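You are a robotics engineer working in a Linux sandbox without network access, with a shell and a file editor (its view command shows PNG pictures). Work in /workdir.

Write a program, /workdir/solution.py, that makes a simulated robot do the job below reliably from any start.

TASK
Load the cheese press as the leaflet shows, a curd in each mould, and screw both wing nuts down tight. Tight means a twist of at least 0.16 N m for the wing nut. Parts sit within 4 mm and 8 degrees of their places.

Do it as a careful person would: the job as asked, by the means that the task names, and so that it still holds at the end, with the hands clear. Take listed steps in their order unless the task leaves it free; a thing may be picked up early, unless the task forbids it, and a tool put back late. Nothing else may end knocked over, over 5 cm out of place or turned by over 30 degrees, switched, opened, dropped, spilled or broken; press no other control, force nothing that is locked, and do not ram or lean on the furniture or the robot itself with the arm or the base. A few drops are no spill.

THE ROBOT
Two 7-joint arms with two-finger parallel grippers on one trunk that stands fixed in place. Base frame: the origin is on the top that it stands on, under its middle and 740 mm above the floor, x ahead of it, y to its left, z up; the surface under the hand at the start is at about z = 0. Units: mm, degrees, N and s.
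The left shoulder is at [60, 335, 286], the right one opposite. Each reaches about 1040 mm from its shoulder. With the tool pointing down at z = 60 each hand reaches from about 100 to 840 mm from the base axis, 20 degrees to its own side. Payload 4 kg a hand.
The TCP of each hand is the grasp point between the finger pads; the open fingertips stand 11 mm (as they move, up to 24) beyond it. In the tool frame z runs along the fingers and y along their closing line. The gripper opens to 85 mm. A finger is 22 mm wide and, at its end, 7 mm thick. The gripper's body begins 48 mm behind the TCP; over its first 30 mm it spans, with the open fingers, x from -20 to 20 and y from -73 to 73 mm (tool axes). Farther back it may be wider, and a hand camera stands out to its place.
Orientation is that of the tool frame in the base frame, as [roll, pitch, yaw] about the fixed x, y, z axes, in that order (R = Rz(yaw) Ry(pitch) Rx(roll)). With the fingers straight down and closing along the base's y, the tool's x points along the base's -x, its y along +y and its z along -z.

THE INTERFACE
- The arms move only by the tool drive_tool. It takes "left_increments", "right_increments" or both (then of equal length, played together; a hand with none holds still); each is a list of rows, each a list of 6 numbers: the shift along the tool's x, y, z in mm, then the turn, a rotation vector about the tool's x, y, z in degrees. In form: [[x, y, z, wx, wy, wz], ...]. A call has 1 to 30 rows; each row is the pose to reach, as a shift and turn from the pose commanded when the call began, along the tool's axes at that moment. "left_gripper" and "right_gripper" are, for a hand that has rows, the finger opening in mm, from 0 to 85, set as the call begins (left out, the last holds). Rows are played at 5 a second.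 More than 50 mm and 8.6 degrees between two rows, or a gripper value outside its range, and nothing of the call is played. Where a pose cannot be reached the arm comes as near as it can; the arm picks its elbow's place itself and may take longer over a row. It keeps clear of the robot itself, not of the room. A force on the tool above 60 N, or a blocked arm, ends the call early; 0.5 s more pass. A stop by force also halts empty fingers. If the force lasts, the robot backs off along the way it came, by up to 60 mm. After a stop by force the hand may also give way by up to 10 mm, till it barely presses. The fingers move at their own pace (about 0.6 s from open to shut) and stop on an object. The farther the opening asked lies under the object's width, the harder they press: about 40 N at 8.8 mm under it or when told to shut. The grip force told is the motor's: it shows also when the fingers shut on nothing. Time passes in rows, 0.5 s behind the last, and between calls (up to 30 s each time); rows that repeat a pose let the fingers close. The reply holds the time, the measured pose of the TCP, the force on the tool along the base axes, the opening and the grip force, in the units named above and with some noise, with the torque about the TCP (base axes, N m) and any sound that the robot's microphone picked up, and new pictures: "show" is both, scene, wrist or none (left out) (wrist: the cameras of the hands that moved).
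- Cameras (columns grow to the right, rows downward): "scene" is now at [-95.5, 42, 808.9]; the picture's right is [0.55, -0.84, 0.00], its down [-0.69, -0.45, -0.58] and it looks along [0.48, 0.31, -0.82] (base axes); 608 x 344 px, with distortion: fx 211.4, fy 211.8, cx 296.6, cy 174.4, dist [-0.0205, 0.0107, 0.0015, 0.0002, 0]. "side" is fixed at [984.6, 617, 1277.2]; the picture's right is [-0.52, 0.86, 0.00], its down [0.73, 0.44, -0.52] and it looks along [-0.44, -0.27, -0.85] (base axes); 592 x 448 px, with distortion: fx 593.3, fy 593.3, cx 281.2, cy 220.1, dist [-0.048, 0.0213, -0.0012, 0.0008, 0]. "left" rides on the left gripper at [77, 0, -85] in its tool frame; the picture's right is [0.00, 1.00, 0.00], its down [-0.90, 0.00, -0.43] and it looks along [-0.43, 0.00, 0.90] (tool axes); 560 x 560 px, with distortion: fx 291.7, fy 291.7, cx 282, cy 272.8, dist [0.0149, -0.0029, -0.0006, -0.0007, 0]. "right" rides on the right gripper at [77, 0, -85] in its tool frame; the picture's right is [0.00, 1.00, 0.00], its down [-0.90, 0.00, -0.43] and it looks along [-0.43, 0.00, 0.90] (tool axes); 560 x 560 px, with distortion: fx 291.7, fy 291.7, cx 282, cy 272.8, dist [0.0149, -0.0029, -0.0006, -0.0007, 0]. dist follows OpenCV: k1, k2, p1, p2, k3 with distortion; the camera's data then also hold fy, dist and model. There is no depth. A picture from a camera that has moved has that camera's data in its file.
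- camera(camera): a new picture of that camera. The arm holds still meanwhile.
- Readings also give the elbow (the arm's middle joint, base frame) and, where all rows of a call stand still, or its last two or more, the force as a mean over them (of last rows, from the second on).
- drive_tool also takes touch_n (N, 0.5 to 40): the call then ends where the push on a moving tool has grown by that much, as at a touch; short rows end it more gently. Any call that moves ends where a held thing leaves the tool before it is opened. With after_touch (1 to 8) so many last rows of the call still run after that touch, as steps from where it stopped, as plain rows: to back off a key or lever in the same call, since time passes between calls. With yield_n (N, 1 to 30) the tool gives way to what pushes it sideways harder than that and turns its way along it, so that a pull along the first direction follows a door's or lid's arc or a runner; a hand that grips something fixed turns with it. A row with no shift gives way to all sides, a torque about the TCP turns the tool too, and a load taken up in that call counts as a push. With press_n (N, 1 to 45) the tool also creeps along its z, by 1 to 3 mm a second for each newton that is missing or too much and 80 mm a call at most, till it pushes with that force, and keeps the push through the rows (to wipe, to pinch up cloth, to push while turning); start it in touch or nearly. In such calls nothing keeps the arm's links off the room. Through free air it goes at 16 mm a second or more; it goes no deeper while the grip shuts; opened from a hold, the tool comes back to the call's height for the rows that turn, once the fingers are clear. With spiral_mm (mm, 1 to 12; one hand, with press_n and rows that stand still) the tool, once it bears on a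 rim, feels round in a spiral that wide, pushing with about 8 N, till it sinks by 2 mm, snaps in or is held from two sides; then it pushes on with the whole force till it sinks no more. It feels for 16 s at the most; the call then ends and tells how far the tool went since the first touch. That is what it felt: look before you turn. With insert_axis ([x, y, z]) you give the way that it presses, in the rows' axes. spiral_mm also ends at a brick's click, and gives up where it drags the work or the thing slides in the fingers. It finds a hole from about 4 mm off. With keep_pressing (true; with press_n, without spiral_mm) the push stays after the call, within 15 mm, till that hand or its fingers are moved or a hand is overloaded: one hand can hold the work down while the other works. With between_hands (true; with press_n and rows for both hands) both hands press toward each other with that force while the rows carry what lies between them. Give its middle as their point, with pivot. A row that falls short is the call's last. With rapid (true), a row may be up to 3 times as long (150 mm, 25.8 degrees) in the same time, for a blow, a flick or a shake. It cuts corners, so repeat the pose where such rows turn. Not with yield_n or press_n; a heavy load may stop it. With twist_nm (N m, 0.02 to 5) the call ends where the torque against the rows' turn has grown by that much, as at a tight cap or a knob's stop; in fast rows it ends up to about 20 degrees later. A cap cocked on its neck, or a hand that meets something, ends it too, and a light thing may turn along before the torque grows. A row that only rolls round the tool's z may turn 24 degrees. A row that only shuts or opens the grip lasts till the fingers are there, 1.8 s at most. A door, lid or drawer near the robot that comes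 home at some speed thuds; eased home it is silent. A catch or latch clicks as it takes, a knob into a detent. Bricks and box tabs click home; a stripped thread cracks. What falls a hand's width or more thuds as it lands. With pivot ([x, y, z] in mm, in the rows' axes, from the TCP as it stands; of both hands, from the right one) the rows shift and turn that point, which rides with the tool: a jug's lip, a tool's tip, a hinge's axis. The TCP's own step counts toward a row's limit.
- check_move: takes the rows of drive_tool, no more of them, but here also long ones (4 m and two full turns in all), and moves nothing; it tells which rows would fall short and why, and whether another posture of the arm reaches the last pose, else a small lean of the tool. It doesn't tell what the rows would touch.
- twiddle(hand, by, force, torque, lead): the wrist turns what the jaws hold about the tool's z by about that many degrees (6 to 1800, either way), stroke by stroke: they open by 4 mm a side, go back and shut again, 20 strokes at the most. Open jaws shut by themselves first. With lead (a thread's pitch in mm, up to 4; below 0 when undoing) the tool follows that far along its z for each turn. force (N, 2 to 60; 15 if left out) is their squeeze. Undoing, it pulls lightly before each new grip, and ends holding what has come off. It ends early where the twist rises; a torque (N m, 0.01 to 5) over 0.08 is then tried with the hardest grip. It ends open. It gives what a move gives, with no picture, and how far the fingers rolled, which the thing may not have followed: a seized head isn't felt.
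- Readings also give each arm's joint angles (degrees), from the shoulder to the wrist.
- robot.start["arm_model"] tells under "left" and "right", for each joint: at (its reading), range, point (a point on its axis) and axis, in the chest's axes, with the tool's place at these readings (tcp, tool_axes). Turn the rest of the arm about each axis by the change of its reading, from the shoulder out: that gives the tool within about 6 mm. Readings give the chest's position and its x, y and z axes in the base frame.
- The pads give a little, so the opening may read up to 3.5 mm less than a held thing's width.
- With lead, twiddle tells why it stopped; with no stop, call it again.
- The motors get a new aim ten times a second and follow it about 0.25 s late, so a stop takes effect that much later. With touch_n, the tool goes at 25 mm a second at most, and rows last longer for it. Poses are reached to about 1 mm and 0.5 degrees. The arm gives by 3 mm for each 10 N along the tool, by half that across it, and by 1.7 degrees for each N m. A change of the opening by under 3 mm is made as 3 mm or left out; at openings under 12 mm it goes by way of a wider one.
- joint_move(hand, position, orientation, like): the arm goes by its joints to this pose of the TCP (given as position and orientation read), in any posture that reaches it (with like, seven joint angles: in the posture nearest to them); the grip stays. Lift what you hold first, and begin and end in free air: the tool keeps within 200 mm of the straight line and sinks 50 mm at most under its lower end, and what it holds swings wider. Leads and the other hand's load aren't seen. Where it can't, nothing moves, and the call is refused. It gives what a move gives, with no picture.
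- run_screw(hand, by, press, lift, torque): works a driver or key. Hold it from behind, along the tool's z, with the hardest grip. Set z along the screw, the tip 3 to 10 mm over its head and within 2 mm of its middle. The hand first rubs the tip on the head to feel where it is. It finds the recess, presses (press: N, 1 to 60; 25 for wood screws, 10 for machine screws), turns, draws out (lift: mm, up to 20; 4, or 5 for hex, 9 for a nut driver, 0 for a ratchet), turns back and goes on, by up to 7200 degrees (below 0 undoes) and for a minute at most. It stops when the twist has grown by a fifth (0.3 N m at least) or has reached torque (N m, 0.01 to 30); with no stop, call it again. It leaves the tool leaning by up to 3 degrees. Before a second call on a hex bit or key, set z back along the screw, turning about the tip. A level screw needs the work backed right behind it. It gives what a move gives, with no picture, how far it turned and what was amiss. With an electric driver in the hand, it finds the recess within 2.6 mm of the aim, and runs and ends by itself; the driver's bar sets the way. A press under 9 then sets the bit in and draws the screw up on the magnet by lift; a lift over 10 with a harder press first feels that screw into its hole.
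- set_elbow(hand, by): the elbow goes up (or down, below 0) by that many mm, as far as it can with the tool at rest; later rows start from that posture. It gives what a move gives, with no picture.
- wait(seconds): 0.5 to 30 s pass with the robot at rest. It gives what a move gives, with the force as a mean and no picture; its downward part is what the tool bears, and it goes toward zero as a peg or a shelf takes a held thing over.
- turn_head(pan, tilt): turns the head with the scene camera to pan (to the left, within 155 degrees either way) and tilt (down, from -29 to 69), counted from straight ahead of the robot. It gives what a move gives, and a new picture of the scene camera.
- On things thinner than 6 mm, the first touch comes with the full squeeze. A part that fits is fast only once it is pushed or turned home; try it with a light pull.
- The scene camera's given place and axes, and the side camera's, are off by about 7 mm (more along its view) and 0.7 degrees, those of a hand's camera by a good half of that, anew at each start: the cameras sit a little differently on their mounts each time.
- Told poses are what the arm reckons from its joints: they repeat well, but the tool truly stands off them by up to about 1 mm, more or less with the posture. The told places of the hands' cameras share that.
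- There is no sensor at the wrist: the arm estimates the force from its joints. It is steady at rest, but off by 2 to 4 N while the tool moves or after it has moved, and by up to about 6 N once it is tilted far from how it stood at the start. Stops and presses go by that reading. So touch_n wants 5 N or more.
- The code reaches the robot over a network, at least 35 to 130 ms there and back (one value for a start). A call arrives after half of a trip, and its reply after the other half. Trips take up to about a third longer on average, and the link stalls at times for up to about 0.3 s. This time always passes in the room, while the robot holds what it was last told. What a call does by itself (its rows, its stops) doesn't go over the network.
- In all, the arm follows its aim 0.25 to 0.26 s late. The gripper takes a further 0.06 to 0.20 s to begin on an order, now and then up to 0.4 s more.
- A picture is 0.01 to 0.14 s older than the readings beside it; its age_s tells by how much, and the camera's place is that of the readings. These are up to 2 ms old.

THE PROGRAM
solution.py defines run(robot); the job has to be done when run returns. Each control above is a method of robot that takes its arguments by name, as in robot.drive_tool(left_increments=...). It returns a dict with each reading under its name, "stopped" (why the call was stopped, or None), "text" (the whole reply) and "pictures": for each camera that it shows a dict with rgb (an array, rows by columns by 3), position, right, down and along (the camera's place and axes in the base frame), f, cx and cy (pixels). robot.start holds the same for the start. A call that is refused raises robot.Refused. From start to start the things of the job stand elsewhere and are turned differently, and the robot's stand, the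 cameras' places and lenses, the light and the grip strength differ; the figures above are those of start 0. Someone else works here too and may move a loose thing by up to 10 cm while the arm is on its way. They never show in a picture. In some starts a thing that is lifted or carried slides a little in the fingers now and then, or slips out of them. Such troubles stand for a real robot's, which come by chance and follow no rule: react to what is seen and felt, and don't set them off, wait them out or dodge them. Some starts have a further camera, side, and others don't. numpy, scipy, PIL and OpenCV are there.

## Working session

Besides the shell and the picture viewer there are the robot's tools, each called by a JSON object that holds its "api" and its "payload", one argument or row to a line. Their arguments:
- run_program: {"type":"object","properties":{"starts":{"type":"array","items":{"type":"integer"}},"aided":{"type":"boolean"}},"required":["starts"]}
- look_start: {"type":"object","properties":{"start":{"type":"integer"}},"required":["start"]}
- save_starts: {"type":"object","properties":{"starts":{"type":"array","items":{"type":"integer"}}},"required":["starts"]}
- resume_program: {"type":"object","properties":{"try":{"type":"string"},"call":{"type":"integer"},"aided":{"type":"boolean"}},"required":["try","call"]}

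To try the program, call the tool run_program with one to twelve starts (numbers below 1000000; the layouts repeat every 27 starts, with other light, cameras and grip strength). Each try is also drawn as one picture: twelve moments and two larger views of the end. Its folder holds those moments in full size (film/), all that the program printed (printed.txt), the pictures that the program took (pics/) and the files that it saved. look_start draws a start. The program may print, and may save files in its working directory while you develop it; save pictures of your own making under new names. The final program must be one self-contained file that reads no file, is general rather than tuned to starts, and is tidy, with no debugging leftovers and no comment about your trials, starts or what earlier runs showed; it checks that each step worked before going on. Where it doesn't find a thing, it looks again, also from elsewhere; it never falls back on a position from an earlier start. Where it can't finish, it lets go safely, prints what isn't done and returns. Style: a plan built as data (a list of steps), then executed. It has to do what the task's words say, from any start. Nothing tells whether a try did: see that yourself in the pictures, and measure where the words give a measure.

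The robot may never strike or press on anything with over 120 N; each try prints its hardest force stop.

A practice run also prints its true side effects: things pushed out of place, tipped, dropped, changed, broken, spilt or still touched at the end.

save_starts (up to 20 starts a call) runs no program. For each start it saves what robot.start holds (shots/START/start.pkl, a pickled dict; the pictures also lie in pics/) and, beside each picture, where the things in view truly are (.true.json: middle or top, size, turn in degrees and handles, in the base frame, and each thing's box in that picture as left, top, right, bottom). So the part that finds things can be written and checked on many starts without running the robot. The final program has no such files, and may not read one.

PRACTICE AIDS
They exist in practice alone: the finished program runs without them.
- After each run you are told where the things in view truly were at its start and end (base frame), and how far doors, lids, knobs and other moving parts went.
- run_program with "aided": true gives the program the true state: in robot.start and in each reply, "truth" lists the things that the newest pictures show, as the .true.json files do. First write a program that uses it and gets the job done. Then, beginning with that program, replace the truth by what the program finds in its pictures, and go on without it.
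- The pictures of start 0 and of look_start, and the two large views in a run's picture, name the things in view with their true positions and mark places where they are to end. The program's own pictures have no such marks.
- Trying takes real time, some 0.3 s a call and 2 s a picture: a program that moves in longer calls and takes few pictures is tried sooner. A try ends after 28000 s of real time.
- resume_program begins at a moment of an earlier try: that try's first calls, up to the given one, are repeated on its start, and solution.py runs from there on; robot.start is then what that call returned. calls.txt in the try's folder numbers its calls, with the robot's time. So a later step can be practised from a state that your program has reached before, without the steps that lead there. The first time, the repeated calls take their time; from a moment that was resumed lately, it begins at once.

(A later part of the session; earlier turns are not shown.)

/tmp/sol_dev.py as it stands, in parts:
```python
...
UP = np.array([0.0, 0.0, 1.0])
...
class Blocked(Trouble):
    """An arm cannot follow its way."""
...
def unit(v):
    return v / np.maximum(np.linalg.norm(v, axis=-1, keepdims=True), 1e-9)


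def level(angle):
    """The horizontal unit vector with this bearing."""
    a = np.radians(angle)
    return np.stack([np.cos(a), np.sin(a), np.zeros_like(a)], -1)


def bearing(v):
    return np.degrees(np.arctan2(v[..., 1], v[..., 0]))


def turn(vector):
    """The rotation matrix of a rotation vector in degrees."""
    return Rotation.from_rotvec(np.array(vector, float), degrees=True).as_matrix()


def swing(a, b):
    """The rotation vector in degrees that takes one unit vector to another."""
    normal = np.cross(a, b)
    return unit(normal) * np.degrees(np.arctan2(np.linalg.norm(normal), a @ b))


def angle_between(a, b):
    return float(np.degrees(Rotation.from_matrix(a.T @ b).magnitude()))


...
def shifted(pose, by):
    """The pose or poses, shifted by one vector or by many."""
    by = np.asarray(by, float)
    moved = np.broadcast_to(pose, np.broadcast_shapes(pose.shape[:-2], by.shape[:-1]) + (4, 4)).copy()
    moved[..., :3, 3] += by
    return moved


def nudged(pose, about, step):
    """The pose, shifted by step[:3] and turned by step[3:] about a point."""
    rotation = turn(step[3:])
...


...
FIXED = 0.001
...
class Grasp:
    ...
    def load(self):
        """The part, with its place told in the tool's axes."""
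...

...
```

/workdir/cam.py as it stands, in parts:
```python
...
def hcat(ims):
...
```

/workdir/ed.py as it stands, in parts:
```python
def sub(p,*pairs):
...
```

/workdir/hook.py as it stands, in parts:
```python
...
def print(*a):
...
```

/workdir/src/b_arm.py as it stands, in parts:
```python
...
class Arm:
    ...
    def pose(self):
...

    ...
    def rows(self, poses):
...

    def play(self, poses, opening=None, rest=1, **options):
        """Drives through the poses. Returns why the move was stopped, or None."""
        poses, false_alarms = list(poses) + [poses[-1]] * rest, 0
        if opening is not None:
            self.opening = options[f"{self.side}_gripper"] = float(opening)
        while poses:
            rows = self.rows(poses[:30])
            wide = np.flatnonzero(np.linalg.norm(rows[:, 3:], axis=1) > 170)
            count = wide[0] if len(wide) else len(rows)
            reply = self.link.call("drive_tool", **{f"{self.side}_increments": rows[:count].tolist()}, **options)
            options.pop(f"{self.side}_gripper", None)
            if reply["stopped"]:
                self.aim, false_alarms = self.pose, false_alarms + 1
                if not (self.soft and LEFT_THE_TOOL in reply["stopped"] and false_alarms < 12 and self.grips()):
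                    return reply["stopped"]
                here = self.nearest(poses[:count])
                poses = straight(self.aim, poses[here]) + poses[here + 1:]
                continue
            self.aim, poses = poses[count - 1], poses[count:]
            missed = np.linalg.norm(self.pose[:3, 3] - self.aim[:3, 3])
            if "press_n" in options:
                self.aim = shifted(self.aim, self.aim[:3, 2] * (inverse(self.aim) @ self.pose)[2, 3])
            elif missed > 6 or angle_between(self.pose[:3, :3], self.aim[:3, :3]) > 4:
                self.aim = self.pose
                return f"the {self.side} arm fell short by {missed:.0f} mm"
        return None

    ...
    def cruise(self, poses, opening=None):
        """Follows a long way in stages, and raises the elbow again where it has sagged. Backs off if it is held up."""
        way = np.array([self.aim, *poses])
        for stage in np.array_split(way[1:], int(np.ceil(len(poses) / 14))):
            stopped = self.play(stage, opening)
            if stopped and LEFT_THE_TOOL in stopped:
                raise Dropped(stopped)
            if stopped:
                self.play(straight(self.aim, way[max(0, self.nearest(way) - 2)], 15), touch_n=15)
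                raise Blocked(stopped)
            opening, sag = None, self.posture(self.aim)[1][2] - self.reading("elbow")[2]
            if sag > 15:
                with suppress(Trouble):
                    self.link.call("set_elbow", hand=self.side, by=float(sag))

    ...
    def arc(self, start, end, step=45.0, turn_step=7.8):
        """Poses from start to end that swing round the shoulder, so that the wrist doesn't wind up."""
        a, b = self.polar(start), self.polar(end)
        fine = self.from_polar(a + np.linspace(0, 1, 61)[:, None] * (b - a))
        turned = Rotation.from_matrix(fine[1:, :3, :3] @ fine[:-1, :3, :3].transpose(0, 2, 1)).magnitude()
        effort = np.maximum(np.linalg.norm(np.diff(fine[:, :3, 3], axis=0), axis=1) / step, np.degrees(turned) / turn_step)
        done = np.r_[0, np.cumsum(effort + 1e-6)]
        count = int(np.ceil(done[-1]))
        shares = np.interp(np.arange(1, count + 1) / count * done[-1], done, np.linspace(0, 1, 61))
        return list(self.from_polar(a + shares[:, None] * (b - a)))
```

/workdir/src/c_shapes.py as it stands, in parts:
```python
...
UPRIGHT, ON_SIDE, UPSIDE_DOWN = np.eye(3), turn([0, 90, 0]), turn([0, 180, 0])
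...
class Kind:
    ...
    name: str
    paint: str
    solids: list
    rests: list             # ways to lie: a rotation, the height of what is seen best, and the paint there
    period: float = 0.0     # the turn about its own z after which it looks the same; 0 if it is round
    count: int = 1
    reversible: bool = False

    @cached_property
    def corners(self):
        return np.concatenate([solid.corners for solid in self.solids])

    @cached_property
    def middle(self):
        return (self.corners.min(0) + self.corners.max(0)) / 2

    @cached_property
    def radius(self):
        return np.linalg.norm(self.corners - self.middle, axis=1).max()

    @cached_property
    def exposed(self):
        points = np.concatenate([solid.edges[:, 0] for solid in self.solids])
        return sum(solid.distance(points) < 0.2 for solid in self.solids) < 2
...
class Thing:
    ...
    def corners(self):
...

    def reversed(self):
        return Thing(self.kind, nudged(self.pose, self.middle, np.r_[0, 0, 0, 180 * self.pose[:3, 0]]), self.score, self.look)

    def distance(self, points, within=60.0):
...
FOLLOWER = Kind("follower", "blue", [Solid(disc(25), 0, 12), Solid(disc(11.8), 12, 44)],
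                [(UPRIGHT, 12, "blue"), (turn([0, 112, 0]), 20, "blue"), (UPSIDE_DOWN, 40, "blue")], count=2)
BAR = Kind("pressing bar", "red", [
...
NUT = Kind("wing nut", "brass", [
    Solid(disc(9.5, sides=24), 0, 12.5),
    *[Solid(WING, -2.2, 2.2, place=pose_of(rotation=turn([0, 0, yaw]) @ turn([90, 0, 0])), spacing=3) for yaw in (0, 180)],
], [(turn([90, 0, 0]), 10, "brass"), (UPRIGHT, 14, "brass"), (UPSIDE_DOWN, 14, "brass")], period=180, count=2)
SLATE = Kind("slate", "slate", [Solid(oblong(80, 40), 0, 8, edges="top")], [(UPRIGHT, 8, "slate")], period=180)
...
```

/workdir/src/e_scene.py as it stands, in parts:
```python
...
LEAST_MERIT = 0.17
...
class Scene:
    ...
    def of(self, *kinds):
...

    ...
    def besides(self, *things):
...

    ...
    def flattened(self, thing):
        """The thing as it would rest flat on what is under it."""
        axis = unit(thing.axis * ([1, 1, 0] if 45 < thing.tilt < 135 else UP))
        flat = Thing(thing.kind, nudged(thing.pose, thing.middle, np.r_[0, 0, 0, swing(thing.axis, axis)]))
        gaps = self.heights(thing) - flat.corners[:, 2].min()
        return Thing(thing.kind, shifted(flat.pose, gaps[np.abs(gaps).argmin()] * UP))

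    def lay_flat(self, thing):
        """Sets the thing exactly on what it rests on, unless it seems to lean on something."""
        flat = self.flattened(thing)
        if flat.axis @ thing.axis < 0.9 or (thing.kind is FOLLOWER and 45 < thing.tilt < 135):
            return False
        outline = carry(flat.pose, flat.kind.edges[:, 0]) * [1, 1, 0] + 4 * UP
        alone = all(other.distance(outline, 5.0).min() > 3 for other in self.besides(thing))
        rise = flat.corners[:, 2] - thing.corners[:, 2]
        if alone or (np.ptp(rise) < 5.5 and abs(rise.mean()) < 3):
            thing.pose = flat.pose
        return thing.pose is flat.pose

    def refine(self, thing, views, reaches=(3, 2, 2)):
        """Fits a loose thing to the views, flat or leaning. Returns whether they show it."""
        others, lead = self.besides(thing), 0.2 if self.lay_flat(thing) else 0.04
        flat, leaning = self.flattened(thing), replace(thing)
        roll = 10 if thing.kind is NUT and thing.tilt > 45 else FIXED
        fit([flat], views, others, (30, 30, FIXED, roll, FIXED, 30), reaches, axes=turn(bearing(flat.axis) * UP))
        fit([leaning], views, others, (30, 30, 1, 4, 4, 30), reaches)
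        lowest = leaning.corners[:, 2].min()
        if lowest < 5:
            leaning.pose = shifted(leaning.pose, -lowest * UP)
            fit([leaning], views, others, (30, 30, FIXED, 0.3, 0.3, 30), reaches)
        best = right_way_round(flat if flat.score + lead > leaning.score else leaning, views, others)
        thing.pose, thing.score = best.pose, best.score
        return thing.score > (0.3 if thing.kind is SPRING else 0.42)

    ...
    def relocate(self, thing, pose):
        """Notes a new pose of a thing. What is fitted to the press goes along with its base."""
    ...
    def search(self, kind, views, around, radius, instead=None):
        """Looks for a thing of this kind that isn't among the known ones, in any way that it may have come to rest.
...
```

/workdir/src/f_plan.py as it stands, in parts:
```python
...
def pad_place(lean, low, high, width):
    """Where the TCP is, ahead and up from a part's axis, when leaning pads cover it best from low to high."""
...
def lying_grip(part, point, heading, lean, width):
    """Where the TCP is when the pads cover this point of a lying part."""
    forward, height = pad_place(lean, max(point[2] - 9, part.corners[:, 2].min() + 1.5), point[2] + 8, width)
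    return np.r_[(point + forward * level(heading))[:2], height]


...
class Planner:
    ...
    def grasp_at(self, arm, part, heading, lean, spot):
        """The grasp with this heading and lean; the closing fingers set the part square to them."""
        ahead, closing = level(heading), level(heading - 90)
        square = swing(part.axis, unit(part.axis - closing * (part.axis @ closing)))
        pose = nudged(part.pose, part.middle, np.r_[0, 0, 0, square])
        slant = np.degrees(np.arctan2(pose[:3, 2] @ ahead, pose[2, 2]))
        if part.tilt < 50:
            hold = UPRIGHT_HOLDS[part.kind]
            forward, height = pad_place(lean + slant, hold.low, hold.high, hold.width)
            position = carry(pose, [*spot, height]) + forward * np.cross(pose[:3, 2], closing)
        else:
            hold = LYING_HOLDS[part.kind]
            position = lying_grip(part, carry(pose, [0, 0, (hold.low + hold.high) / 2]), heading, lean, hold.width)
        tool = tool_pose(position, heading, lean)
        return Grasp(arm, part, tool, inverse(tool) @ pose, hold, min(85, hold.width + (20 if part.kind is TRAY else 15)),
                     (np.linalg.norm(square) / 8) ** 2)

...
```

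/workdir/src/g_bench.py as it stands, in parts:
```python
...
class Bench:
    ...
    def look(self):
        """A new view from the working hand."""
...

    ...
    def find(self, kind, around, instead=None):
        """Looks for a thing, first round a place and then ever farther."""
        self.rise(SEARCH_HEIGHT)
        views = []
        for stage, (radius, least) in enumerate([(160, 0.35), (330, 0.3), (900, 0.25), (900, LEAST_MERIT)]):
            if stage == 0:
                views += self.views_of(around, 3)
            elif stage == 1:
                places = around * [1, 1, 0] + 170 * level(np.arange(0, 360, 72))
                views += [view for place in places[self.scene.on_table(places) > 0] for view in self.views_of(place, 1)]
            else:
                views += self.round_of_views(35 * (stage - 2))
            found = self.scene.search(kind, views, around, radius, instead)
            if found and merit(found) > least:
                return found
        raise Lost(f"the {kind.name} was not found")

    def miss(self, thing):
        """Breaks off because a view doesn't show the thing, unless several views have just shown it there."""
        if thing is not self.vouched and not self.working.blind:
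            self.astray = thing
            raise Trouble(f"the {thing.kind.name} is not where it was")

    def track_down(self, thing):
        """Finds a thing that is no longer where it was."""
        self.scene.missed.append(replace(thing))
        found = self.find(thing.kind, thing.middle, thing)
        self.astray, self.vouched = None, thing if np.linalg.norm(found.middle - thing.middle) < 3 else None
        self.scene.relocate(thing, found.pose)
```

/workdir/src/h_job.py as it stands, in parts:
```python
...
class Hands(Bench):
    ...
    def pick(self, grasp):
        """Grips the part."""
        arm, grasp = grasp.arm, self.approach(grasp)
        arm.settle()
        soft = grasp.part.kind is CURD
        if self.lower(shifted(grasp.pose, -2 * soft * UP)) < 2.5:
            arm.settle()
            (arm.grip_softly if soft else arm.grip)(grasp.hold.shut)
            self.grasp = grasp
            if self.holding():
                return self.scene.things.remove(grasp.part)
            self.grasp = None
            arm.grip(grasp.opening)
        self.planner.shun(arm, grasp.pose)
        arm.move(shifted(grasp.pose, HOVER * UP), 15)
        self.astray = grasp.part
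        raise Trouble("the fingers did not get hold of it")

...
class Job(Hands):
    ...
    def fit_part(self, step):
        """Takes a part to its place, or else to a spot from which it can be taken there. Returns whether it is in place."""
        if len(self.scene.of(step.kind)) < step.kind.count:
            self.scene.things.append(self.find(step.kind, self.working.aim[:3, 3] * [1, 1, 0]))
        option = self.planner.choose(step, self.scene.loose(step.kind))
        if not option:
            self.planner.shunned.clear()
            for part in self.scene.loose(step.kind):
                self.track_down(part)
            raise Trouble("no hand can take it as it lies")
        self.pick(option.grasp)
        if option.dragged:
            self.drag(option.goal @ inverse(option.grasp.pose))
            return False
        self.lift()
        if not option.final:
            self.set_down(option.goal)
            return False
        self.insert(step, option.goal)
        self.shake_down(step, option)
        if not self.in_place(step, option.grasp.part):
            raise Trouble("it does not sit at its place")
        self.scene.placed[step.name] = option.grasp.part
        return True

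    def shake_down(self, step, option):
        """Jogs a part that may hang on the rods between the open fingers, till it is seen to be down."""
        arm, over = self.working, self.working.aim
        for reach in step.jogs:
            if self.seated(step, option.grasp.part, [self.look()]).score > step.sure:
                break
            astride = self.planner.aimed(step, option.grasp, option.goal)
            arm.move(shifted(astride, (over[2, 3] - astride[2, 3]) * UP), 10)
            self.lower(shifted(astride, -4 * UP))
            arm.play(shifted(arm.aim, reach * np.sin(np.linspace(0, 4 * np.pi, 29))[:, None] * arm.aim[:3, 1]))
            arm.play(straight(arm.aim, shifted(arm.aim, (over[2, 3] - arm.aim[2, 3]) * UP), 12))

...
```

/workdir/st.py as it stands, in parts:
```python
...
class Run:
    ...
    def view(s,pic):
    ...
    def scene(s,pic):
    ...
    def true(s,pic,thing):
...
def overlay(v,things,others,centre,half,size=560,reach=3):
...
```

```bash
cd /workdir && ls runs | tail -15 && cat st.py dev.py tp2.py lg.sh && grep -n "=====" runs/039_start109/log.txt | tail -12
```

```text
038_start114
038_start93
038_start94
038_start98
038_start99
039_start101
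039_start108
039_start109
039_start110
039_start111
039_start113
039_start115
039_start116
039_start48
039_start98
from dev import *
import pickle
KINDS={k.name:k for k in NAMES.values()}
class Run:
    def __init__(s,run):
        s.run='runs/'+run if '/' not in run else run
        s.S=pickle.load(open(s.run+'/states.pkl','rb'))
        s.files=[f for f in sorted(glob.glob(s.run+'/pics/*.png'),key=lambda f:int(f.split('/')[-1].split('_')[0])) if not f.split('/')[-1].startswith('000')]
        s.eyes=new_eyes(); s.by={x['pic']:x for x in s.S}
        n=[x['pic'] for x in s.S if x['by'][0]=='round_of_views'][:26:2]
        for p in n: s.view(p)
    def view(s,pic):
        x=s.by[pic]; f=s.files[pic-1]; assert x['side'] in f,(f,x['side'])
        eye=s.eyes[x['side']]; eye.mount=x['mount'].copy(); v=View(picture(f),eye,x['tool']); v.x=x
        if x['held']: v.load=[Thing(KINDS[x['held'][0]],x['tool']@x['held'][1])]
        return v
    def scene(s,pic):
        sc=Scene([np.array([60,335,286.]),np.array([60,-335,286.])])
        for k,p,n in s.by[pic]['things']:
            t=Thing(KINDS[k],p.copy()); sc.things.append(t)
            if n: sc.placed[n]=t
        sc.margin=np.full((500,375),100,np.float32)
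        return sc
    def true(s,pic,thing):
        c=[t for t in s.by[pic]['truth'] if NAMES[t['name']] is thing.kind]
        return min(c,key=lambda t:np.linalg.norm(thing.middle-t['centre'])) if c else None
def overlay(v,things,others,centre,half,size=560,reach=3):
    uv,l=v.project(centre); sc=size/(2*half)
    im=cv2.resize(v.rgb[...,::-1].copy(),None,fx=sc,fy=sc,interpolation=cv2.INTER_CUBIC)
    for t in things:
        tr=trace(t,v,[o for o in [*things,*others] if o is not t],reach)
        if tr is None: continue
        for (u,w),o,s in zip(v.project(tr[0])[0],tr[2],tr[3]):
            c=(128,128,128) if s<.3 else (0,255,0) if abs(o)<.7 else (0,0,255) if o>0 else (255,0,0)
            cv2.circle(im,(int(((u+.5)*sc-.5)*8),int(((w+.5)*sc-.5)*8)),10,c,-1,shift=3)
    return cv2.getRectSubPix(im,(size,size),tuple(map(float,(uv+.5)*sc-.5)))
def ortho(v,pose,z,xr,yr,s=6):
    X,Y=np.meshgrid(np.arange(xr[0],xr[1],1/s),np.arange(yr[1],yr[0],-1/s))
    im=sample(v.rgb,v.project(carry(pose,np.stack([X,Y,X*0+z],-1)))[0])[...,::-1].copy()
    for x in range(xr[0],xr[1],5):
        cv2.line(im,(int((x-xr[0])*s),0),(int((x-xr[0])*s),6),(0,255,255))
        if x%10==0: cv2.putText(im,str(x),(int((x-xr[0])*s)-8,18),0,.4,(0,255,255))
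    for y in range(yr[0],yr[1],5):
        cv2.line(im,(0,int((yr[1]-y)*s)),(6,int((yr[1]-y)*s)),(0,255,255))
        if y%10==0: cv2.putText(im,str(y),(8,int((yr[1]-y)*s)+4),0,.4,(0,255,255))
    return im
import glob,json,sys,time,types,numpy as np,cv2
np.set_printoptions(suppress=True,precision=2,linewidth=200)
src=''.join(open(f).read() for f in sorted(glob.glob('/workdir/src/*.py')))
open('/tmp/sol_dev.py','w').write(src); sys.path.insert(0,'/tmp')
from sol_dev import *
import sol_dev as S
from cam import hcat,vcat
NAMES={'cheese follower':FOLLOWER,'cheese mould':MOULD,'cheese press base':BASE,'coil spring':SPRING,'fresh curd':CURD,'leaflet':LEAFLET,'pressing bar':BAR,'thick washer':WASHER,'whey tray':TRAY,'wing nut':NUT,'slate board':SLATE,'peg board':PEG_BOARD}
def picture(f):
    d=json.load(open(f.replace('.png','.json'))); d['rgb']=cv2.imread(f)[...,::-1]; return d
def new_eyes(): return {'left':Eye(3,.4),'right':Eye(3,.4),'scene':Eye(7,.7)}
def load(run,eyes=None,first=1,last=10**6):
    eyes=eyes or new_eyes(); V=[]
    for f in sorted(glob.glob(f'{run}/pics/*.png'),key=lambda f:int(f.split('/')[-1].split('_')[0])):
        n,c=f.split('/')[-1][:-4].split('_')
        if first<=int(n)<=last and c in eyes:
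            v=View(picture(f),eyes[c],np.eye(4) if c!='scene' else None); v.file=f; v.cam=c; v.n=int(n); V.append(v)
    return eyes,V
def truth(run):
    out=[]
    for t in json.load(open(run+'/survey.json'))['truth']:
        k=NAMES[t['name']]; R=turn([90,0,0]) if k is NUT else ON_SIDE if t['tilt']==90 else UPRIGHT
        th=Thing(k,k.resting(R,*t['centre'][:2],t['yaw'],t['foot_top_z'][0])); th.t=t; out.append(th)
    return out
def draw(view,things,scale=1,col=(0,255,0),reach=None):
    im=cv2.resize(view.rgb[...,::-1].copy(),None,fx=scale,fy=scale,interpolation=cv2.INTER_CUBIC)
    for t in things:
        tr=trace(t,view,[o for o in things if o is not t],reach or 2)
        if tr is None: continue
        for (u,v),o,s in zip(view.project(tr[0])[0],tr[2],tr[3]):
            c=col if (s>.5 and abs(o)<1.2) else (0,0,255)
            cv2.circle(im,(int(((u+.5)*scale-.5)*8),int(((v+.5)*scale-.5)*8)),4 if scale>1 else 1,c,-1,shift=3)
    return im
def crop(view,things,thing,size=250,half=None):
    uv,l=view.project(thing.middle); h=half or max(20,int(thing.kind.radius*1.3*view.lens[0,0]/l[2])); s=size/(2*h)
    return cv2.getRectSubPix(draw(view,things,s),(size,size),tuple(map(float,(uv+.5)*s-.5)))
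from tp1 import *
rng=np.random.default_rng(int(sys.argv[1]))
fits=[s for s in PLAN if s.action=='fit']
for it in range(int(sys.argv[2])):
    s=int(rng.integers(27)); sc,arms,pl=world(s); n=int(rng.choice([2,4,6,7,9,11,13]))
    if sc.missing(): continue
    for step in fits[:n]:
        p=sc.loose(step.kind)[0]; p.pose=pl.seat(step); sc.placed[step.name]=p
    step=fits[n]; part=sc.loose(step.kind)[0]; a0,a1=part.middle[:2],pl.seat(step)[:2,3]; R=step.kind.rests[rng.integers(step.kind not in(NUT,WASHER),len(step.kind.rests))][0]
    for _ in range(100):
        xy=a0+rng.uniform()*(a1-a0)+rng.normal(0,45,2); part.pose=step.kind.resting(R,*xy,rng.uniform(0,360))
        pts=carry(part.pose,part.kind.edges[:,0])
        if min(o.distance(pts).min() for o in sc.besides(part))>0 and sc.on_table(part.middle)>10: break
    gap=min((round(o.distance(pts).min()),o.kind.name) for o in sc.besides(part)); o=''; t0=time.time(); tilt=part.tilt
    for k in range(6):
        c=pl.choose(step,[part])
        if c is None: o+='FAIL'; break
        g=c.grasp; o+=g.arm.side[0].upper()+f'{heading_and_lean(g.pose)[1]:.0f}'
        if c.final: break
        o+='>'; l=c.goal@g.held; part.pose=part.kind.resting(UPRIGHT,*carry(l,part.kind.middle)[:2],bearing(l[:3,0])) if l[2,2]>.5 else l
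    if 'FAIL' in o or k>2 or tilt>135: print(s,step.kind.name,round(tilt),xy.round(),gap,o,f'{time.time()-t0:.0f}s',flush=True)
#!/bin/sh
# lg.sh run from to [grep]
awk "/$2/{p=1} p&&/$3/{exit} p" runs/$1/log.txt | grep -E "${4:-.}" | sed -E 's/^\[([0-9]*) (p[0-9]*) [0-9]*s\]/\1\2/; s/ +/ /g; s/stopped in row//; s/the force on the tool changed by as.* z/touch/' | cut -c1-170
117:[399 p70 662s] ===== fit the first washer
127:[431 p74 714s] ===== fit the second washer
137:[455 p78 746s] ===== fit the first wing nut
142:[477 p80 778s] ===== fit the first wing nut
149:[496 p82 804s] ===== fit the first wing nut
155:[534 p86 873s] ===== fit the first wing nut
160:[557 p88 906s] ===== fit the first wing nut
175:[590 p92 955s] ===== tighten the first wing nut
196:[657 p92 1107s] ===== fit the second wing nut
200:[683 p100 1136s] ===== fit the second wing nut
206:[704 p102 1176s] ===== fit the second wing nut
215:[895 p172 1536s] ===== fit the second wing nut
```

```bash
cd /workdir && sed -n 274,296p src/d_vision.py; tail -60 runs/039_start109/log.txt | cut -c1-220
```

```text
    bend = np.maximum(2 * middle[best] - before[best] - after[best], 1e-6)
    offset = offsets[1:-1][best[1]] + np.clip(0.25 * (after[best] - before[best]) / bend, -0.25, 0.25)
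    underneath = np.minimum(first @ view.up, second @ view.up) < -0.8
    return points, rate, offset, np.clip((peaks[best] - 0.04) / 0.2, 0, 1), np.where(underneath, view.shadowed, 1)


FIXED = 0.001
LOOSE = (30, 30, 6, 15, 15, 30)


def on_level(shift=30.0, twist=30.0):
    """The slack of a thing that stays flat on its support."""
    return shift, shift, FIXED, FIXED, FIXED, twist


def fit(things, views, others=(), slack=LOOSE, reaches=(5, 3, 2, 2), eyes=(), axes=np.eye(3), as_one=False):
    """Moves the things, and the given eyes on their mounts, till their edges lie on those in the views.
    slack tells how far a thing may shift along and turn about the axes. Sets each thing's score."""
    leaders = {thing: things[0] if as_one else thing for thing in things}
    blocks = {item: slice(6 * i, 6 * i + 6) for i, item in enumerate([*dict.fromkeys(leaders.values()), *eyes])}
    both = np.kron(np.eye(2), axes)
    stiffness = np.kron(np.eye(len(blocks)), both @ np.diag(np.array(slack, float) ** -2) @ both.T)
    moved = np.zeros(6 * len(blocks))
[562 p89 913s]  refine wing nut 0.72 [ 0.5 -0.3  0. ] tilt 0.00 err [1.3 0.2 0. ] ttilt 0 dyaw -0.5
[564 p90 915s]  refine wing nut 0.65 [-0.4 -0.2  0. ] tilt 0.00 err [0.9 0.  0. ] ttilt 0 dyaw -1.3
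[571 p90 924s]  picked w 19.10 F 29.50 strain 17.70
[576 p91 932s]  hold 0.52 0.51 0.48 0.00 d [-0.1  0.2  0. ] rot [-0.  0.  0.] err [ 0.8  0.1 -0.1] ttilt 0 dyaw -0.9
[576 p91 932s]  press True 0.90/5.23 0.90/5.39 press base d [ 0.7 -0.8] err [1.3 0.5 0. ] ttilt 0 dyaw 0.4
[581 p91 938s]   stop stopped in row 7 (right hand): the force on the tool changed by as muc z [350.0, 242.1]
[582 p91 939s]   stop stopped in row 2 (right hand): the force on the tool changed by as muc z [350.0, 242.1]
[582 p91 939s]  lower {'slowly': 9} 3.61 F [0.1, -1.3, 1.7]
[585 p91 949s]   rest [ 299.3 -196.3  240.7] [-2.9, -3.1, 2.8]
[586 p91 951s]   rest [ 299.7 -195.4  241.8] [-2.1, -2.0, -7.8]
[587 p91 952s]  thread True [ 299.7 -196.4  240.8] [-2.3, -2.1, -3.4]
[590 p92 955s]  press True 0.87/4.93 0.87/4.86 press base d [ 0.3 -0.3] err [0.7 0.2 0. ] ttilt 0 dyaw -0.6
[590 p92 955s]  seated 1 0.65 [-0.6 -0.3  0. ] err [0.4 0.2 0. ] ttilt 0 dyaw 0.2
[590 p92 955s] ===== tighten the first wing nut
[595 p92 966s]  roll 91.16 Tz 0.02 w 25.70 q7 -68.80 [-0.1, -2.8, 2.1]
[601 p92 979s]  roll 208.00 Tz -0.16 w 25.70 q7 -68.50 [-1.0, -2.6, 1.2]
[607 p92 994s]  roll 208.00 Tz -0.01 w 24.80 q7 -68.30 [1.9, -0.6, 0.9]
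[613 p92 1007s]  roll 208.00 Tz 0.14 w 25.10 q7 -68.30 [1.3, -0.5, 1.2]
[619 p92 1020s]  roll 208.00 Tz -0.03 w 25.10 q7 -68.40 [-0.3, -3.6, 0.0]
[625 p92 1033s]  roll 208.00 Tz -0.14 w 25.70 q7 -68.40 [0.7, -2.6, 1.2]
[631 p92 1047s]  roll 208.00 Tz -0.20 w 25.70 q7 -68.30 [-0.2, 0.4, 1.9]
[637 p92 1062s]  roll 208.00 Tz -0.09 w 24.80 q7 -68.40 [0.5, -2.8, -0.2]
[643 p92 1081s]  roll 208.00 Tz -0.15 w 25.10 q7 -68.80 [0.3, -1.8, 0.4]
[648 p92 1094s]   stop stopped in row 15 (right hand): the torque grew by the amount asked; t z [350.0, 240.5]
[648 p92 1094s]  roll 208.00 Tz -0.15 w 25.10 q7 30.50 [-0.9, -1.4, 1.3]
[649 p92 1095s]  roll 1.50 Tz -0.23 w 25.10 q7 28.40 [0.1, -1.2, 0.7]
[650 p92 1097s]  roll 1.50 Tz -0.09 w 25.10 q7 27.10 [-0.1, -2.5, 1.9]
[651 p92 1098s]  roll 1.50 Tz -0.05 w 26.10 q7 25.80 [2.0, -2.6, 2.4]
[652 p92 1100s]  roll 1.50 Tz 0.06 w 25.70 q7 23.90 [0.4, -2.9, 0.7]
[653 p92 1102s]  roll 1.50 Tz 0.26 w 26.10 q7 22.70 [-0.7, -2.0, 2.3]
[654 p92 1103s]  roll 1.50 Tz 0.53 w 26.40 q7 21.80 [-1.2, -0.8, 1.7]
[655 p92 1104s]   stop stopped in row 4 (right hand): the held thing left the tool; the comma z [350.1, 240.5]
[655 p92 1104s]  roll -10.00 Tz -0.07 w 27.10 q7 31.10 [1.7, 0.3, 0.4]
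[657 p92 1107s]  tight True [ 299.4 -196.8  209.4]
[657 p92 1107s] ===== fit the second wing nut
[667 p95 1119s]  search wing nut 3 160 (array([ 552.6, -108.6,    7.7]), 133, np.float64(0.67), np.float64(0.41), 'err [-0.4 -1.6 -0.3] ttilt 122 dyaw 0.8')
[683 p100 1136s]  search wing nut 8 330 (array([ 552.5, -108.3,    8. ]), 131, np.float64(0.72), np.float64(0.46), 'err [-0.5 -1.3  0. ] ttilt 122 dyaw 0.8')
[683 p100 1136s] PRINT fit the second wing nut: no hand can take it as it lies
[683 p100 1136s] ===== fit the second wing nut
[683 p100 1136s] plan left [ 552.5 -108.3    8. ] tilt 131 hl [ 36.7 -12. ] [507.3 -62.7  26. ] hl [45.  28.6] 6.82
[691 p101 1161s]  refine wing nut 0.69 [0.7 2.5 1.5] tilt 128.12 err [0.2 1.2 1.5] ttilt 122 dyaw -0.7
[693 p102 1163s]  refine wing nut 0.81 [1.4 0.8 1.5] tilt 128.97 err [1.6 1.9 3.4] ttilt 122 dyaw -4.8
[702 p102 1173s]  picked w 38.90 F 1.50 strain 6.00
[703 p102 1174s] PRINT fit the second wing nut: it slipped out of the fingers
[704 p102 1176s] ===== fit the second wing nut
[713 p104 1190s]  search wing nut 2 160 (array([ 551.7, -109. ,    4.3]), 128, np.float64(0.77), np.float64(0.36), 'err [-0.3  1.  -3.7] ttilt 122 dyaw 0.4')
[736 p109 1228s]  search wing nut 7 330 (array([ 551.2, -109.5,    6.8]), 128, np.float64(0.73), np.float64(0.38), 'err [-0.8  0.5 -1.2] ttilt 122 dyaw -0.1')
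[789 p132 1318s]  search wing nut 30 900 (array([ 551.4, -109.9,    7.1]), 128, np.float64(0.71), np.float64(0.38), 'err [-0.6  0.1 -0.9] ttilt 122 dyaw 0.2')
[801 p135 1358s]  search wing nut 3 160 (array([ 551.7, -111.2,    7.5]), 132, np.float64(0.67), np.float64(0.24), 'err [-0.3 -1.2 -0.5] ttilt 122 dyaw 1.1')
[821 p140 1391s]  search wing nut 8 330 (array([ 551.7, -110.9,    7.9]), 131, np.float64(0.71), np.float64(0.27), 'err [-0.3 -0.9 -0.1] ttilt 122 dyaw 0.9')
[873 p163 1478s]  search wing nut 31 900 (array([ 551.6, -110.5,    7.5]), 129, np.float64(0.7), np.float64(0.25), 'err [-0.4 -0.5 -0.5] ttilt 122 dyaw 0.5')
[895 p172 1536s]  search wing nut 40 900 (array([ 551.7, -110.6,    7.6]), 129, np.float64(0.71), np.float64(0.25), 'err [-0.3 -0.6 -0.4] ttilt 122 dyaw 0.6')
[895 p172 1536s] PRINT fit the second wing nut: no hand can take it as it lies
[895 p172 1536s] ===== fit the second wing nut
[908 p175 1578s]  search wing nut 3 160 (array([ 551.7, -111.1,    8.3]), 133, np.float64(0.66), np.float64(0.15), 'err [-0.3 -1.1  0.3] ttilt 122 dyaw 1.5')
[923 p180 1594s]  search wing nut 8 330 (array([ 551.8, -110.3,    8.4]), 127, np.float64(0.72), np.float64(0.17), 'err [-0.2 -0.3  0.4] ttilt 122 dyaw -0.4')
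[975 p203 1682s]  search wing nut 31 900 (array([ 551.7, -110.6,    7.5]), 130, np.float64(0.69), np.float64(0.15), 'err [-0.3 -0.6 -0.5] ttilt 122 dyaw 0.8')
[997 p212 1740s]  search wing nut 40 900 (array([ 551.7, -110.6,    7.5]), 129, np.float64(0.7), np.float64(0.15), 'err [-0.3 -0.6 -0.5] ttilt 122 dyaw 0.8')
[997 p212 1740s] PRINT Stopped: the wing nut was not found. Not done: fit the second wing nut, tighten the second wing nut.
[998 p212 1766s] END cpu 212.64
```

```bash
cd /workdir && grep -n "fell short" runs/03[2-9]*/log.txt | cut -c1-170 | grep -v start81 | head -12; grep -h "follower" runs/0[23]*/log.txt | grep -oE "ttilt [0-9]+" | sort | uniq -c; cat tr.py; cat ed.py
```

```text
runs/032_start73/log.txt:62:[202 p38 347s] PRINT fit the first follower: the right arm fell short by 6 mm
runs/033_start85/log.txt:50:[181 p35 312s] PRINT fit the second curd: the right arm fell short by 7 mm
runs/039_start98/log.txt:112:[360 p69 592s] PRINT fit the first spring: the left arm fell short by 6 mm
    271 ttilt 0
import pickle,sys,numpy as np
T=pickle.load(open(f'runs/{sys.argv[1]}/trail.pkl','rb')); s=sys.argv[2]
for i in range(int(sys.argv[3]),int(sys.argv[4])+1):
    t=T[i-1]
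    if s+'_position' in t and t['name']!='camera': print(i,{k[:5]:v for k,v in t['args'].items()} if t['name']=='drive_tool' else t['name'],t[s+'_position'],t[s+'_orientation'],t[s+'_ft_force'],t[s+'_wrist_torque'],t[s+'_gripper_width'],(t['stopped'] or '')[15:18])
def sub(p,*pairs):
    p='/workdir/'+p; s=open(p).read()
    for a,b in pairs:
        assert a in s,(p,a)
        s=s.replace(a,b)
    open(p,'w').write(s)
```

```bash
cd /workdir && python3 - <<'E'
import pickle,numpy as np
for r,s,n in (('032_start73','right',202),('033_start85','right',181),('039_start98','left',360)):
    T=pickle.load(open(f'runs/{r}/trail.pkl','rb')); print(r)
    for i in range(n-6,n+3):
        t=T[i-1]
        if s+'_position' in t: print(i,t['time'],{k[:5]:v for k,v in t['args'].items()} if t['name']=='drive_tool' else t['name'],t[s+'_position'],t[s+'_orientation'],t[s+'_ft_force'],np.round(t[s+'_joint angles']).astype(int),(t['stopped'] or '')[15:40])
        else: print(i,t['name'])
E
```

```text
032_start73
196 check_move
197 336.8 {'right': 39.0} [466.5, -422.1, 308.5] [179.9, -3.5, 13.2] [1.0, 0.1, -0.3] [-12  13   3  91  -2  72  28] 
198 339.8 {} [554.2, -185.0, 258.0] [179.8, -6.8, 39.6] [1.1, 0.2, -0.3] [ 9 26 -8 82  1 65 22] 
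199 342.7 {} [510.1, 66.9, 208.0] [179.9, -9.6, 62.0] [1.2, 0.4, 0.6] [ 32  39 -14  72   7  62  17] 
200 345.4 {} [393.0, 242.6, 162.4] [-179.8, -11.5, 78.7] [2.1, 0.8, -0.6] [ 50  49 -17  62  10  60  14] 
201 camera
202 347.1 {} [394.3, 241.2, 97.1] [-179.8, -11.5, 78.7] [3.4, 0.6, 0.9] [ 50  52 -16  67  11  51  14] 
203 check_move
204 check_move
033_start85
175 check_move
176 check_move
177 300.2 {'right': 63.0} [487.3, -371.3, 333.8] [-179.6, -4.1, 18.1] [-0.7, -2.2, 0.0] [-2 14  7 86 -4 77 28] 
178 303.5 {} [535.2, -99.1, 343.8] [-179.8, -7.4, 45.4] [-1.1, -1.0, -0.4] [21 25 -5 68  0 80 20] 
179 306.7 {} [457.5, 121.5, 233.2] [-179.9, -10.0, 65.0] [-2.0, -0.4, 0.3] [ 41  37 -11  70   4  64  14] 
180 309.8 {} [280.5, 307.4, 191.0] [-180.0, -12.3, 84.7] [-0.5, -0.3, 1.9] [ 63  48 -15  58   9  64  10] 
181 312.5 {'touch': 15} [318.8, 277.2, 195.5] [180.0, -12.0, 81.5] [0.7, -0.1, 1.7] [ 59  46 -14  61   8  63  10] 
182 check_move
183 check_move
039_start98
354 camera
355 581.6 {} [276.0, 548.0, 354.8] [-179.9, -0.2, 14.9] [0.1, -1.0, 0.5] [-37  -1   8  99   0  82  30] 
356 584.1 {} [275.9, 548.0, 354.8] [-179.9, -0.3, 15.0] [0.0, -1.1, 0.7] [-37  -1   8  99   0  82  30] 
357 586.0 joint_move [275.9, 548.0, 354.8] [-179.9, -0.3, 15.0] [0.2, -1.1, 0.6] [-37  -1   8  99   0  82  30] 
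358 check_move
359 589.5 {'left_': 33.0} [486.4, 373.2, 312.4] [-179.7, -7.8, -25.9] [-1.0, 0.9, 0.8] [-16  12  -9  92  -2  69  34] 
360 592.1 {'touch': 15} [464.7, 414.2, 314.7] [180.0, -6.6, -19.8] [-0.6, -0.8, 0.7] [-20  11  -6  93  -3  70  34] 
361 check_move
362 596.0 {'left_': 33.0} [550.5, 200.2, 279.7] [179.7, -11.8, -57.1] [0.1, -0.3, 0.4] [ -3  24 -18  84  -1  65  44] 
```

```bash
cd /workdir && cp -r src src_039 && python3 - <<'E'
from ed import sub
sub('src/b_arm.py',
("""            elif missed > 6 or angle_between(self.pose[:3, :3], self.aim[:3, :3]) > 4:""",
 """            elif missed > 6 + np.linalg.norm(rows[count - 1, :3]) / 100 or angle_between(self.pose[:3, :3], self.aim[:3, :3]) > 4:"""),
('''        """Follows a long way in stages, and raises the elbow again where it has sagged. Backs off if it is held up."""''',
 '''        """Follows a long way in stages, making up for the hand's drift and the elbow's sag. Backs off if it is held up."""'''),
("""                raise Blocked(stopped)
            opening, sag""",
"""                raise Blocked(stopped)
            drift = self.pose[:3, 3] - self.aim[:3, 3]
            if np.linalg.norm(drift) > 1.5:
                self.aim = shifted(self.aim, drift)
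            opening, sag"""),
("""shares[:, None] * (b - a)))



""","""shares[:, None] * (b - a)))


"""))
sub('src/c_shapes.py',
("""    @cached_property
    def exposed(self):""",
'''    @cached_property
    def tilts(self):
        """The angles from upright at which it can rest."""
        tilts = [np.degrees(np.arccos(rotation[2, 2])) for rotation, _, _ in self.rests]
        return [0.0, *tilts, 180.0 * self.reversible]

    @cached_property
    def exposed(self):'''),
("turn([0, 112, 0])","turn([0, 112.4, 0])"),
("""], [(turn([90, 0, 0]), 10, "brass"), (UPRIGHT, 14, "brass"), (UPSIDE_DOWN, 14, "brass")], period=180, count=2)""",
 """], [(turn([tilt, 0, 0]), height, "brass") for tilt, height in ((90, 10), (0, 14), (122.4, 9), (180, 14))], period=180, count=2)"""))
sub('src/e_scene.py',
('''        """The thing as it would rest flat on what is under it."""
        axis = unit(thing.axis * ([1, 1, 0] if 45 < thing.tilt < 135 else UP))
        flat = Thing(thing.kind, nudged(thing.pose, thing.middle, np.r_[0, 0, 0, swing(thing.axis, axis)]))
''','''        """The thing as it would rest freely on what is under it."""
        tilt = min(thing.kind.tilts, key=lambda tilt: abs(tilt - thing.tilt))
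        flat, wings = thing, thing.pose[:3, 0]
        if thing.kind is NUT and tilt > 100:
            flat = flat.turned(swing(wings, level(bearing(wings))))
        flat = flat.turned(swing(flat.axis, turn(tilt * level(bearing(flat.axis) + 90)) @ UP))
'''),
("""        if flat.axis @ thing.axis < 0.9 or (thing.kind is FOLLOWER and 45 < thing.tilt < 135):""",
 """        if flat.axis @ thing.axis < 0.9:"""),
("""        roll = 10 if thing.kind is NUT and thing.tilt > 45 else FIXED""",
 """        roll = 10 if thing.kind is NUT and abs(flat.tilt - 90) < 1 else FIXED"""))
sub('src/c_shapes.py',
("""    def reversed(self):
        return Thing(self.kind, nudged(self.pose, self.middle, np.r_[0, 0, 0, 180 * self.pose[:3, 0]]), self.score, self.look)
""",
"""    def turned(self, by):
        return replace(self, pose=nudged(self.pose, self.middle, np.r_[0, 0, 0, by]))

    def reversed(self):
        return self.turned(180 * self.pose[:3, 0])
"""))
sub('src/f_plan.py',
("""    forward, height = pad_place(lean, max(point[2] - 9, part.corners[:, 2].min() + 1.5), point[2] + 8, width)
""","""    low = max(point[2] - 9, part.corners[:, 2].min() + 1.2)
    forward, height = pad_place(lean, low, max(2 * point[2] - low, low + 2), width)
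"""),
("""        pose = nudged(part.pose, part.middle, np.r_[0, 0, 0, square])
""","""        pose = part.turned(square).pose
"""))
sub('src/g_bench.py',
("(900, LEAST_MERIT)]","(900, 0)]"),
('''    def miss(self, thing):
        """Breaks off because a view doesn't show the thing, unless several views have just shown it there."""
        if thing is not self.vouched and not self.working.blind:
            self.astray = thing
''','''    def doubt(self, thing):
        """Notes that a thing was not met where it was expected."""
        self.astray = thing
        self.scene.missed.append(replace(thing))

    def miss(self, thing):
        """Breaks off because a view doesn't show the thing, unless several views have just shown it there."""
        if thing is not self.vouched and not self.working.blind:
            self.doubt(thing)
'''),
("""        self.scene.missed.append(replace(thing))
        found = self.find""","""        found = self.find"""),
("""        self.scene.relocate(thing, found.pose)
""","""        self.scene.relocate(thing, found.pose)
        self.scene.lay_flat(thing)
"""))
sub('src/h_job.py',
("        self.astray = grasp.part\n","        self.doubt(grasp.part)\n"),
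("""            self.scene.things.append(self.find(step.kind, self.working.aim[:3, 3] * [1, 1, 0]))
""","""            self.scene.things.append(self.find(step.kind, self.working.aim[:3, 3] * [1, 1, 0]))
            self.scene.lay_flat(self.scene.things[-1])
"""),
("[self.look()]).score > step.sure:","[self.look()]).score > 1.2 * step.sure:"))
E
cat > t109.py <<'E'
from st import *
R=Run('039_start109')
V=[R.view(p) for p in (93,94,95)]
sc=R.scene(95)
print([ (t.middle,round(t.tilt)) for t in sc.of(NUT)])
f=sc.search(NUT,V,np.array([550,-100,0.]),160)
tr=R.true(95,f); print(f.middle,f.tilt,f.score,f.look,tr['centre'],tr['tilt'],tr['yaw'])
sc.things.append(f); print(sc.lay_flat(f),f.middle,f.tilt,f.corners[:,2].min(),f.pose[:3,0])
W=[]
for p in (101,102):
    W.append(R.view(p)); print(sc.refine(f,W[-1:],(8,5,3,2)),f.score,f.middle,f.tilt); print(sc.refine(f,W),f.score,f.middle,f.tilt,bearing(f.pose[:3,0]),(f.corners.min(0)+f.corners.max(0))/2)
cv2.imwrite('v/a.png',hcat([overlay(v,[f],sc.besides(f),f.middle,70,420) for v in W]))
E
python3 t109.py
```

```text
[(array([ 551.77, -106.57,    5.63]), 126), (array([ 299.41, -196.82,  221.36]), 0)]Traceback (most recent call last):
  File "/workdir/t109.py", line 7, in <module>
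    tr=R.true(95,f); print(f.middle,f.tilt,f.score,f.look,tr['centre'],tr['tilt'],tr['yaw'])
  File "/workdir/st.py", line 25, in true
    c=[t for t in s.by[pic]['truth'] if NAMES[t['name']] is thing.kind]
                                                            ^^^^^^^^^^
AttributeError: 'NoneType' object has no attribute 'kind'
```

View /workdir/v/a.png

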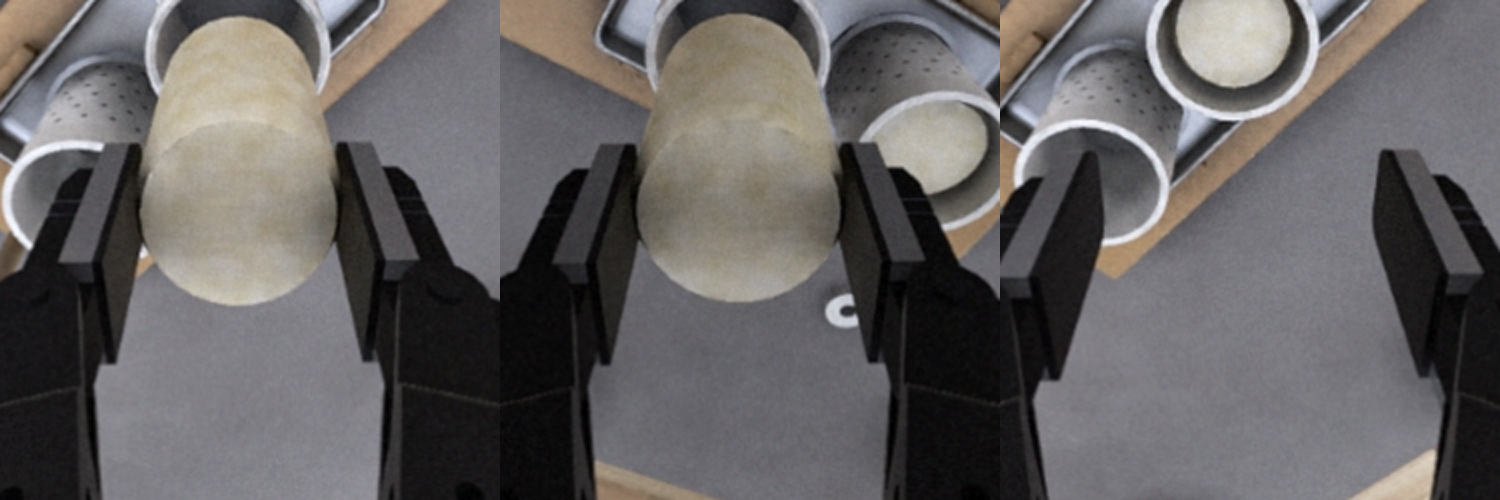

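```bash
cd /workdir && sed -i 's/^f=sc.search/sc.things.remove(sc.loose(NUT)[0]); f=sc.search/' t109.py && python3 t109.py; cat tp1.py
```

```text
[(array([ 551.77, -106.57,    5.63]), 126), (array([ 299.41, -196.82,  221.36]), 0)]
[ 553.08 -108.51    6.85] 129.3259011231452 0.6849646666236225 0.6569550633430481 [553.0, -107.0, 8.0] 122 -54.0
True [ 553.08 -108.51    8.36] 122.40000000000002 0.0 [-0.6  0.8 -0. ]
True 0.8071345780005732 [ 553.28 -105.56    8.36] 122.39999999060268
True 0.8111034019663 [ 553.34 -105.51    8.36] 122.39999990576803 125.98120170213522 [ 556.36 -102.65   11.44]
True 0.7755586830883475 [ 552.95 -106.14    8.36] 122.40000029467083
True 0.801648657524739 [ 552.96 -106.02    8.36] 122.40000049327556 125.8693771821599 [ 555.98 -103.16   11.44]
from dev import *
import pickle
def layout(s):
    T={}
    fs=glob.glob(f'shots/{s}/pics/*.true.json')
    for t in [t for f in fs for t in json.load(open(f))['things']]+[t for f in glob.glob(f'runs/019_start{s+27}/survey.json') for t in json.load(open(f))['truth']]: T[t['name'],tuple(t['centre'])]=t
    out=[]
    for t in T.values():
        k=NAMES[t['name']]; R=turn([90,0,0]) if k is NUT else ON_SIDE if t['tilt']==90 else UPRIGHT
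        z=max(0,t['foot_top_z'][0]) if t['tilt'] in(0,90) else 8
        out.append(Thing(k,k.resting(R,*t['centre'][:2],t['yaw'],z)))
    return out
def world(s):
    rob=types.SimpleNamespace(start=pickle.load(open(f'shots/{s}/start.pkl','rb')),Refused=Exception)
    link=Link(rob); arms=[Arm(link,x) for x in('left','right')]
    sc=Scene([a.shoulder for a in arms]); sc.things=layout(s)
    hull=cv2.convexHull(np.concatenate([t.corners[:,:2] for t in sc.things]).astype(np.float32))
    im=np.zeros((500,400),np.uint8); cv2.fillConvexPoly(im,((hull+[200,1000])/4).astype(np.int32),1)
    d=4*(cv2.distanceTransform(im,cv2.DIST_L2,5)-cv2.distanceTransform(1-im,cv2.DIST_L2,5))+70
    sc.on_table=lambda P:sample(d,(P[...,:2]+[200,1000])/4)
    sc.placed['base']=sc.of(BASE)[0]
    return sc,arms,Planner(sc,arms)
if __name__=='__main__':
  for s in map(int,sys.argv[1:]):
    sc,arms,pl=world(s); t0=time.time(); out=[]; tr=0
    for step in [s for s in PLAN if s.action=="fit"]:
        o=''
        for k in range(4):
            c=pl.choose(step,sc.loose(step.kind))
            if c is None: o+='FAIL'; part=sc.loose(step.kind)[0]; break
            g=c.grasp; part=g.part; a=g.arm; lean=heading_and_lean(g.pose)[1]; t1=time.time()
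            try:
                pl.route(a,a.parking,shifted(g.pose,HOVER*UP),g.opening)
                r=pl.route(a,shifted(g.pose,20*UP),shifted(c.goal,(step.entry-step.fall+25 if c.final else 20)*UP),g.hold.width,Thing(part.kind,g.held),[part]); 
                h=max(carry(p@g.held,part.kind.corners)[:,2].min() for p in r)-(step.entry+25+pl.seat(step)[2,3] if c.final else 87)
            except Trouble: h=999
            tr+=time.time()-t1
            o+=a.side[0].upper()+(f'{lean:.0f}' if abs(lean)>1 else '')+(f'^{h:.0f}' if h>45 else '')
            if c.final: o+=f'({c.cost:.0f})' if c.cost>3.5 else ''; break
            o+='>'; l=c.goal@g.held; part.pose=part.kind.resting(UPRIGHT,*carry(l,part.kind.middle)[:2],bearing(l[:3,0])) if l[2,2]>.5 else l
        part.pose=pl.seat(step); sc.placed[step.name]=part; out.append(step.kind.name.split()[-1][:2]+':'+o)
    print(s,f'{time.time()-t0:.0f}s/{tr:.0f}',*out,flush=True)
```

```bash
cd /workdir && nproc && cat inject.py force.py && (for s in 11 12 13; do timeout 500 python3 tp2.py $s 40 > /tmp/tp2_$s.txt 2>&1 & sleep 2; done; wait); cat /tmp/tp2_1[123].txt
```

```text
2

_offer=Hands.offer; _seen=set(); _rng=np.random.default_rng()
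def _o(self,step,goal):
    if step not in _seen and step.kind is not CURD:
        _seen.add(step); d={SPRING:3.8,BAR:3.0,MOULD:2.6}.get(step.kind,2.2)*level(_rng.uniform(0,360)); goal=shifted(goal,d); _log(' INJECT',goal[:3,:3].T@d)
    return _offer(self,step,goal)
Hands.offer=_o

_np=Job.near_place; _seen2=set()
def _n(self,step,part):
    if step not in _seen2 and not step.name.startswith('second'):
        _seen2.add(step)
        if len(sys._getframe(1).f_locals['views'])==1: return False
    return _np(self,step,part)
Job.near_place=_n
3 mould 180 [380. 493.] (37, 'slate') L-45>L35>R12 3s
5 follower 180 [433.  -5.] (19, 'press base') FAIL 4s
23 wing nut 180 [ 387. -357.] (60, 'column') L45>L-35>R0 4s
15 wing nut 180 [ 525. -353.] (24, 'leaflet') L45>R-35>R0 5s
5 follower 180 [537.  82.] (27, 'leaflet') FAIL 4s
8 mould 180 [536. 641.] (41, 'slate') L45>L35>L12 4s
13 follower 180 [135.  99.] (60, 'column') FAIL 2s
11 pressing bar 90 [ 835. -269.] (25, 'wing nut') FAIL 0s
10 mould 180 [ 202. -133.] (16, 'press base') R-45>R35>R0 7s
23 follower 180 [ 682. -102.] (47, 'leaflet') FAIL 2s
17 follower 180 [ 603. -259.] (23, 'leaflet') FAIL 2s
11 mould 180 [391. -71.] (47, 'press base') L-45>L35>R0 10s
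17 mould 180 [479. 165.] (59, 'curd') L-45>L35>R0 5s
24 pressing bar 90 [ 132. -436.] (12, 'press base') FAIL 0s
11 wing nut 180 [ 732. -196.] (29, 'peg board') R45>R-35>R0 4s
8 pressing bar 90 [154. -20.] (12, 'spring') FAIL 0s
6 mould 180 [235. 200.] (42, 'press base') R-45>R-24>R0 7s
11 pressing bar 90 [ 773. -205.] (19, 'peg board') FAIL 0s
11 mould 180 [167. -74.] (60, 'column') L-45>L35>R0 8s
9 pressing bar 90 [ 330. -454.] (20, 'peg board') FAIL 0s
24 wing nut 180 [ 378. -210.] (11, 'press base') L-45>L-24>R0 9s
15 pressing bar 90 [ 325. -382.] (29, 'press base') FAIL 0s
0 follower 180 [459. 255.] (60, 'column') FAIL 3s
3 wing nut 122 [288. -59.] (6, 'peg board') FAIL 0s
2 mould 180 [444.  11.] (16, 'press base') R-45>R35>L0 12s
7 pressing bar 90 [ 750. -135.] (6, 'peg board') FAIL 0s
9 follower 112 [ 374. -127.] (8, 'spring') FAIL 0s
15 follower 180 [ 484. -165.] (4, 'spring') FAIL 5s
8 pressing bar 90 [214. -64.] (5, 'press base') FAIL 0s
4 pressing bar 90 [ -23. -119.] (3, 'mast') FAIL 0s
3 pressing bar 90 [ 217. -247.] (31, 'peg board') FAIL 0s
```

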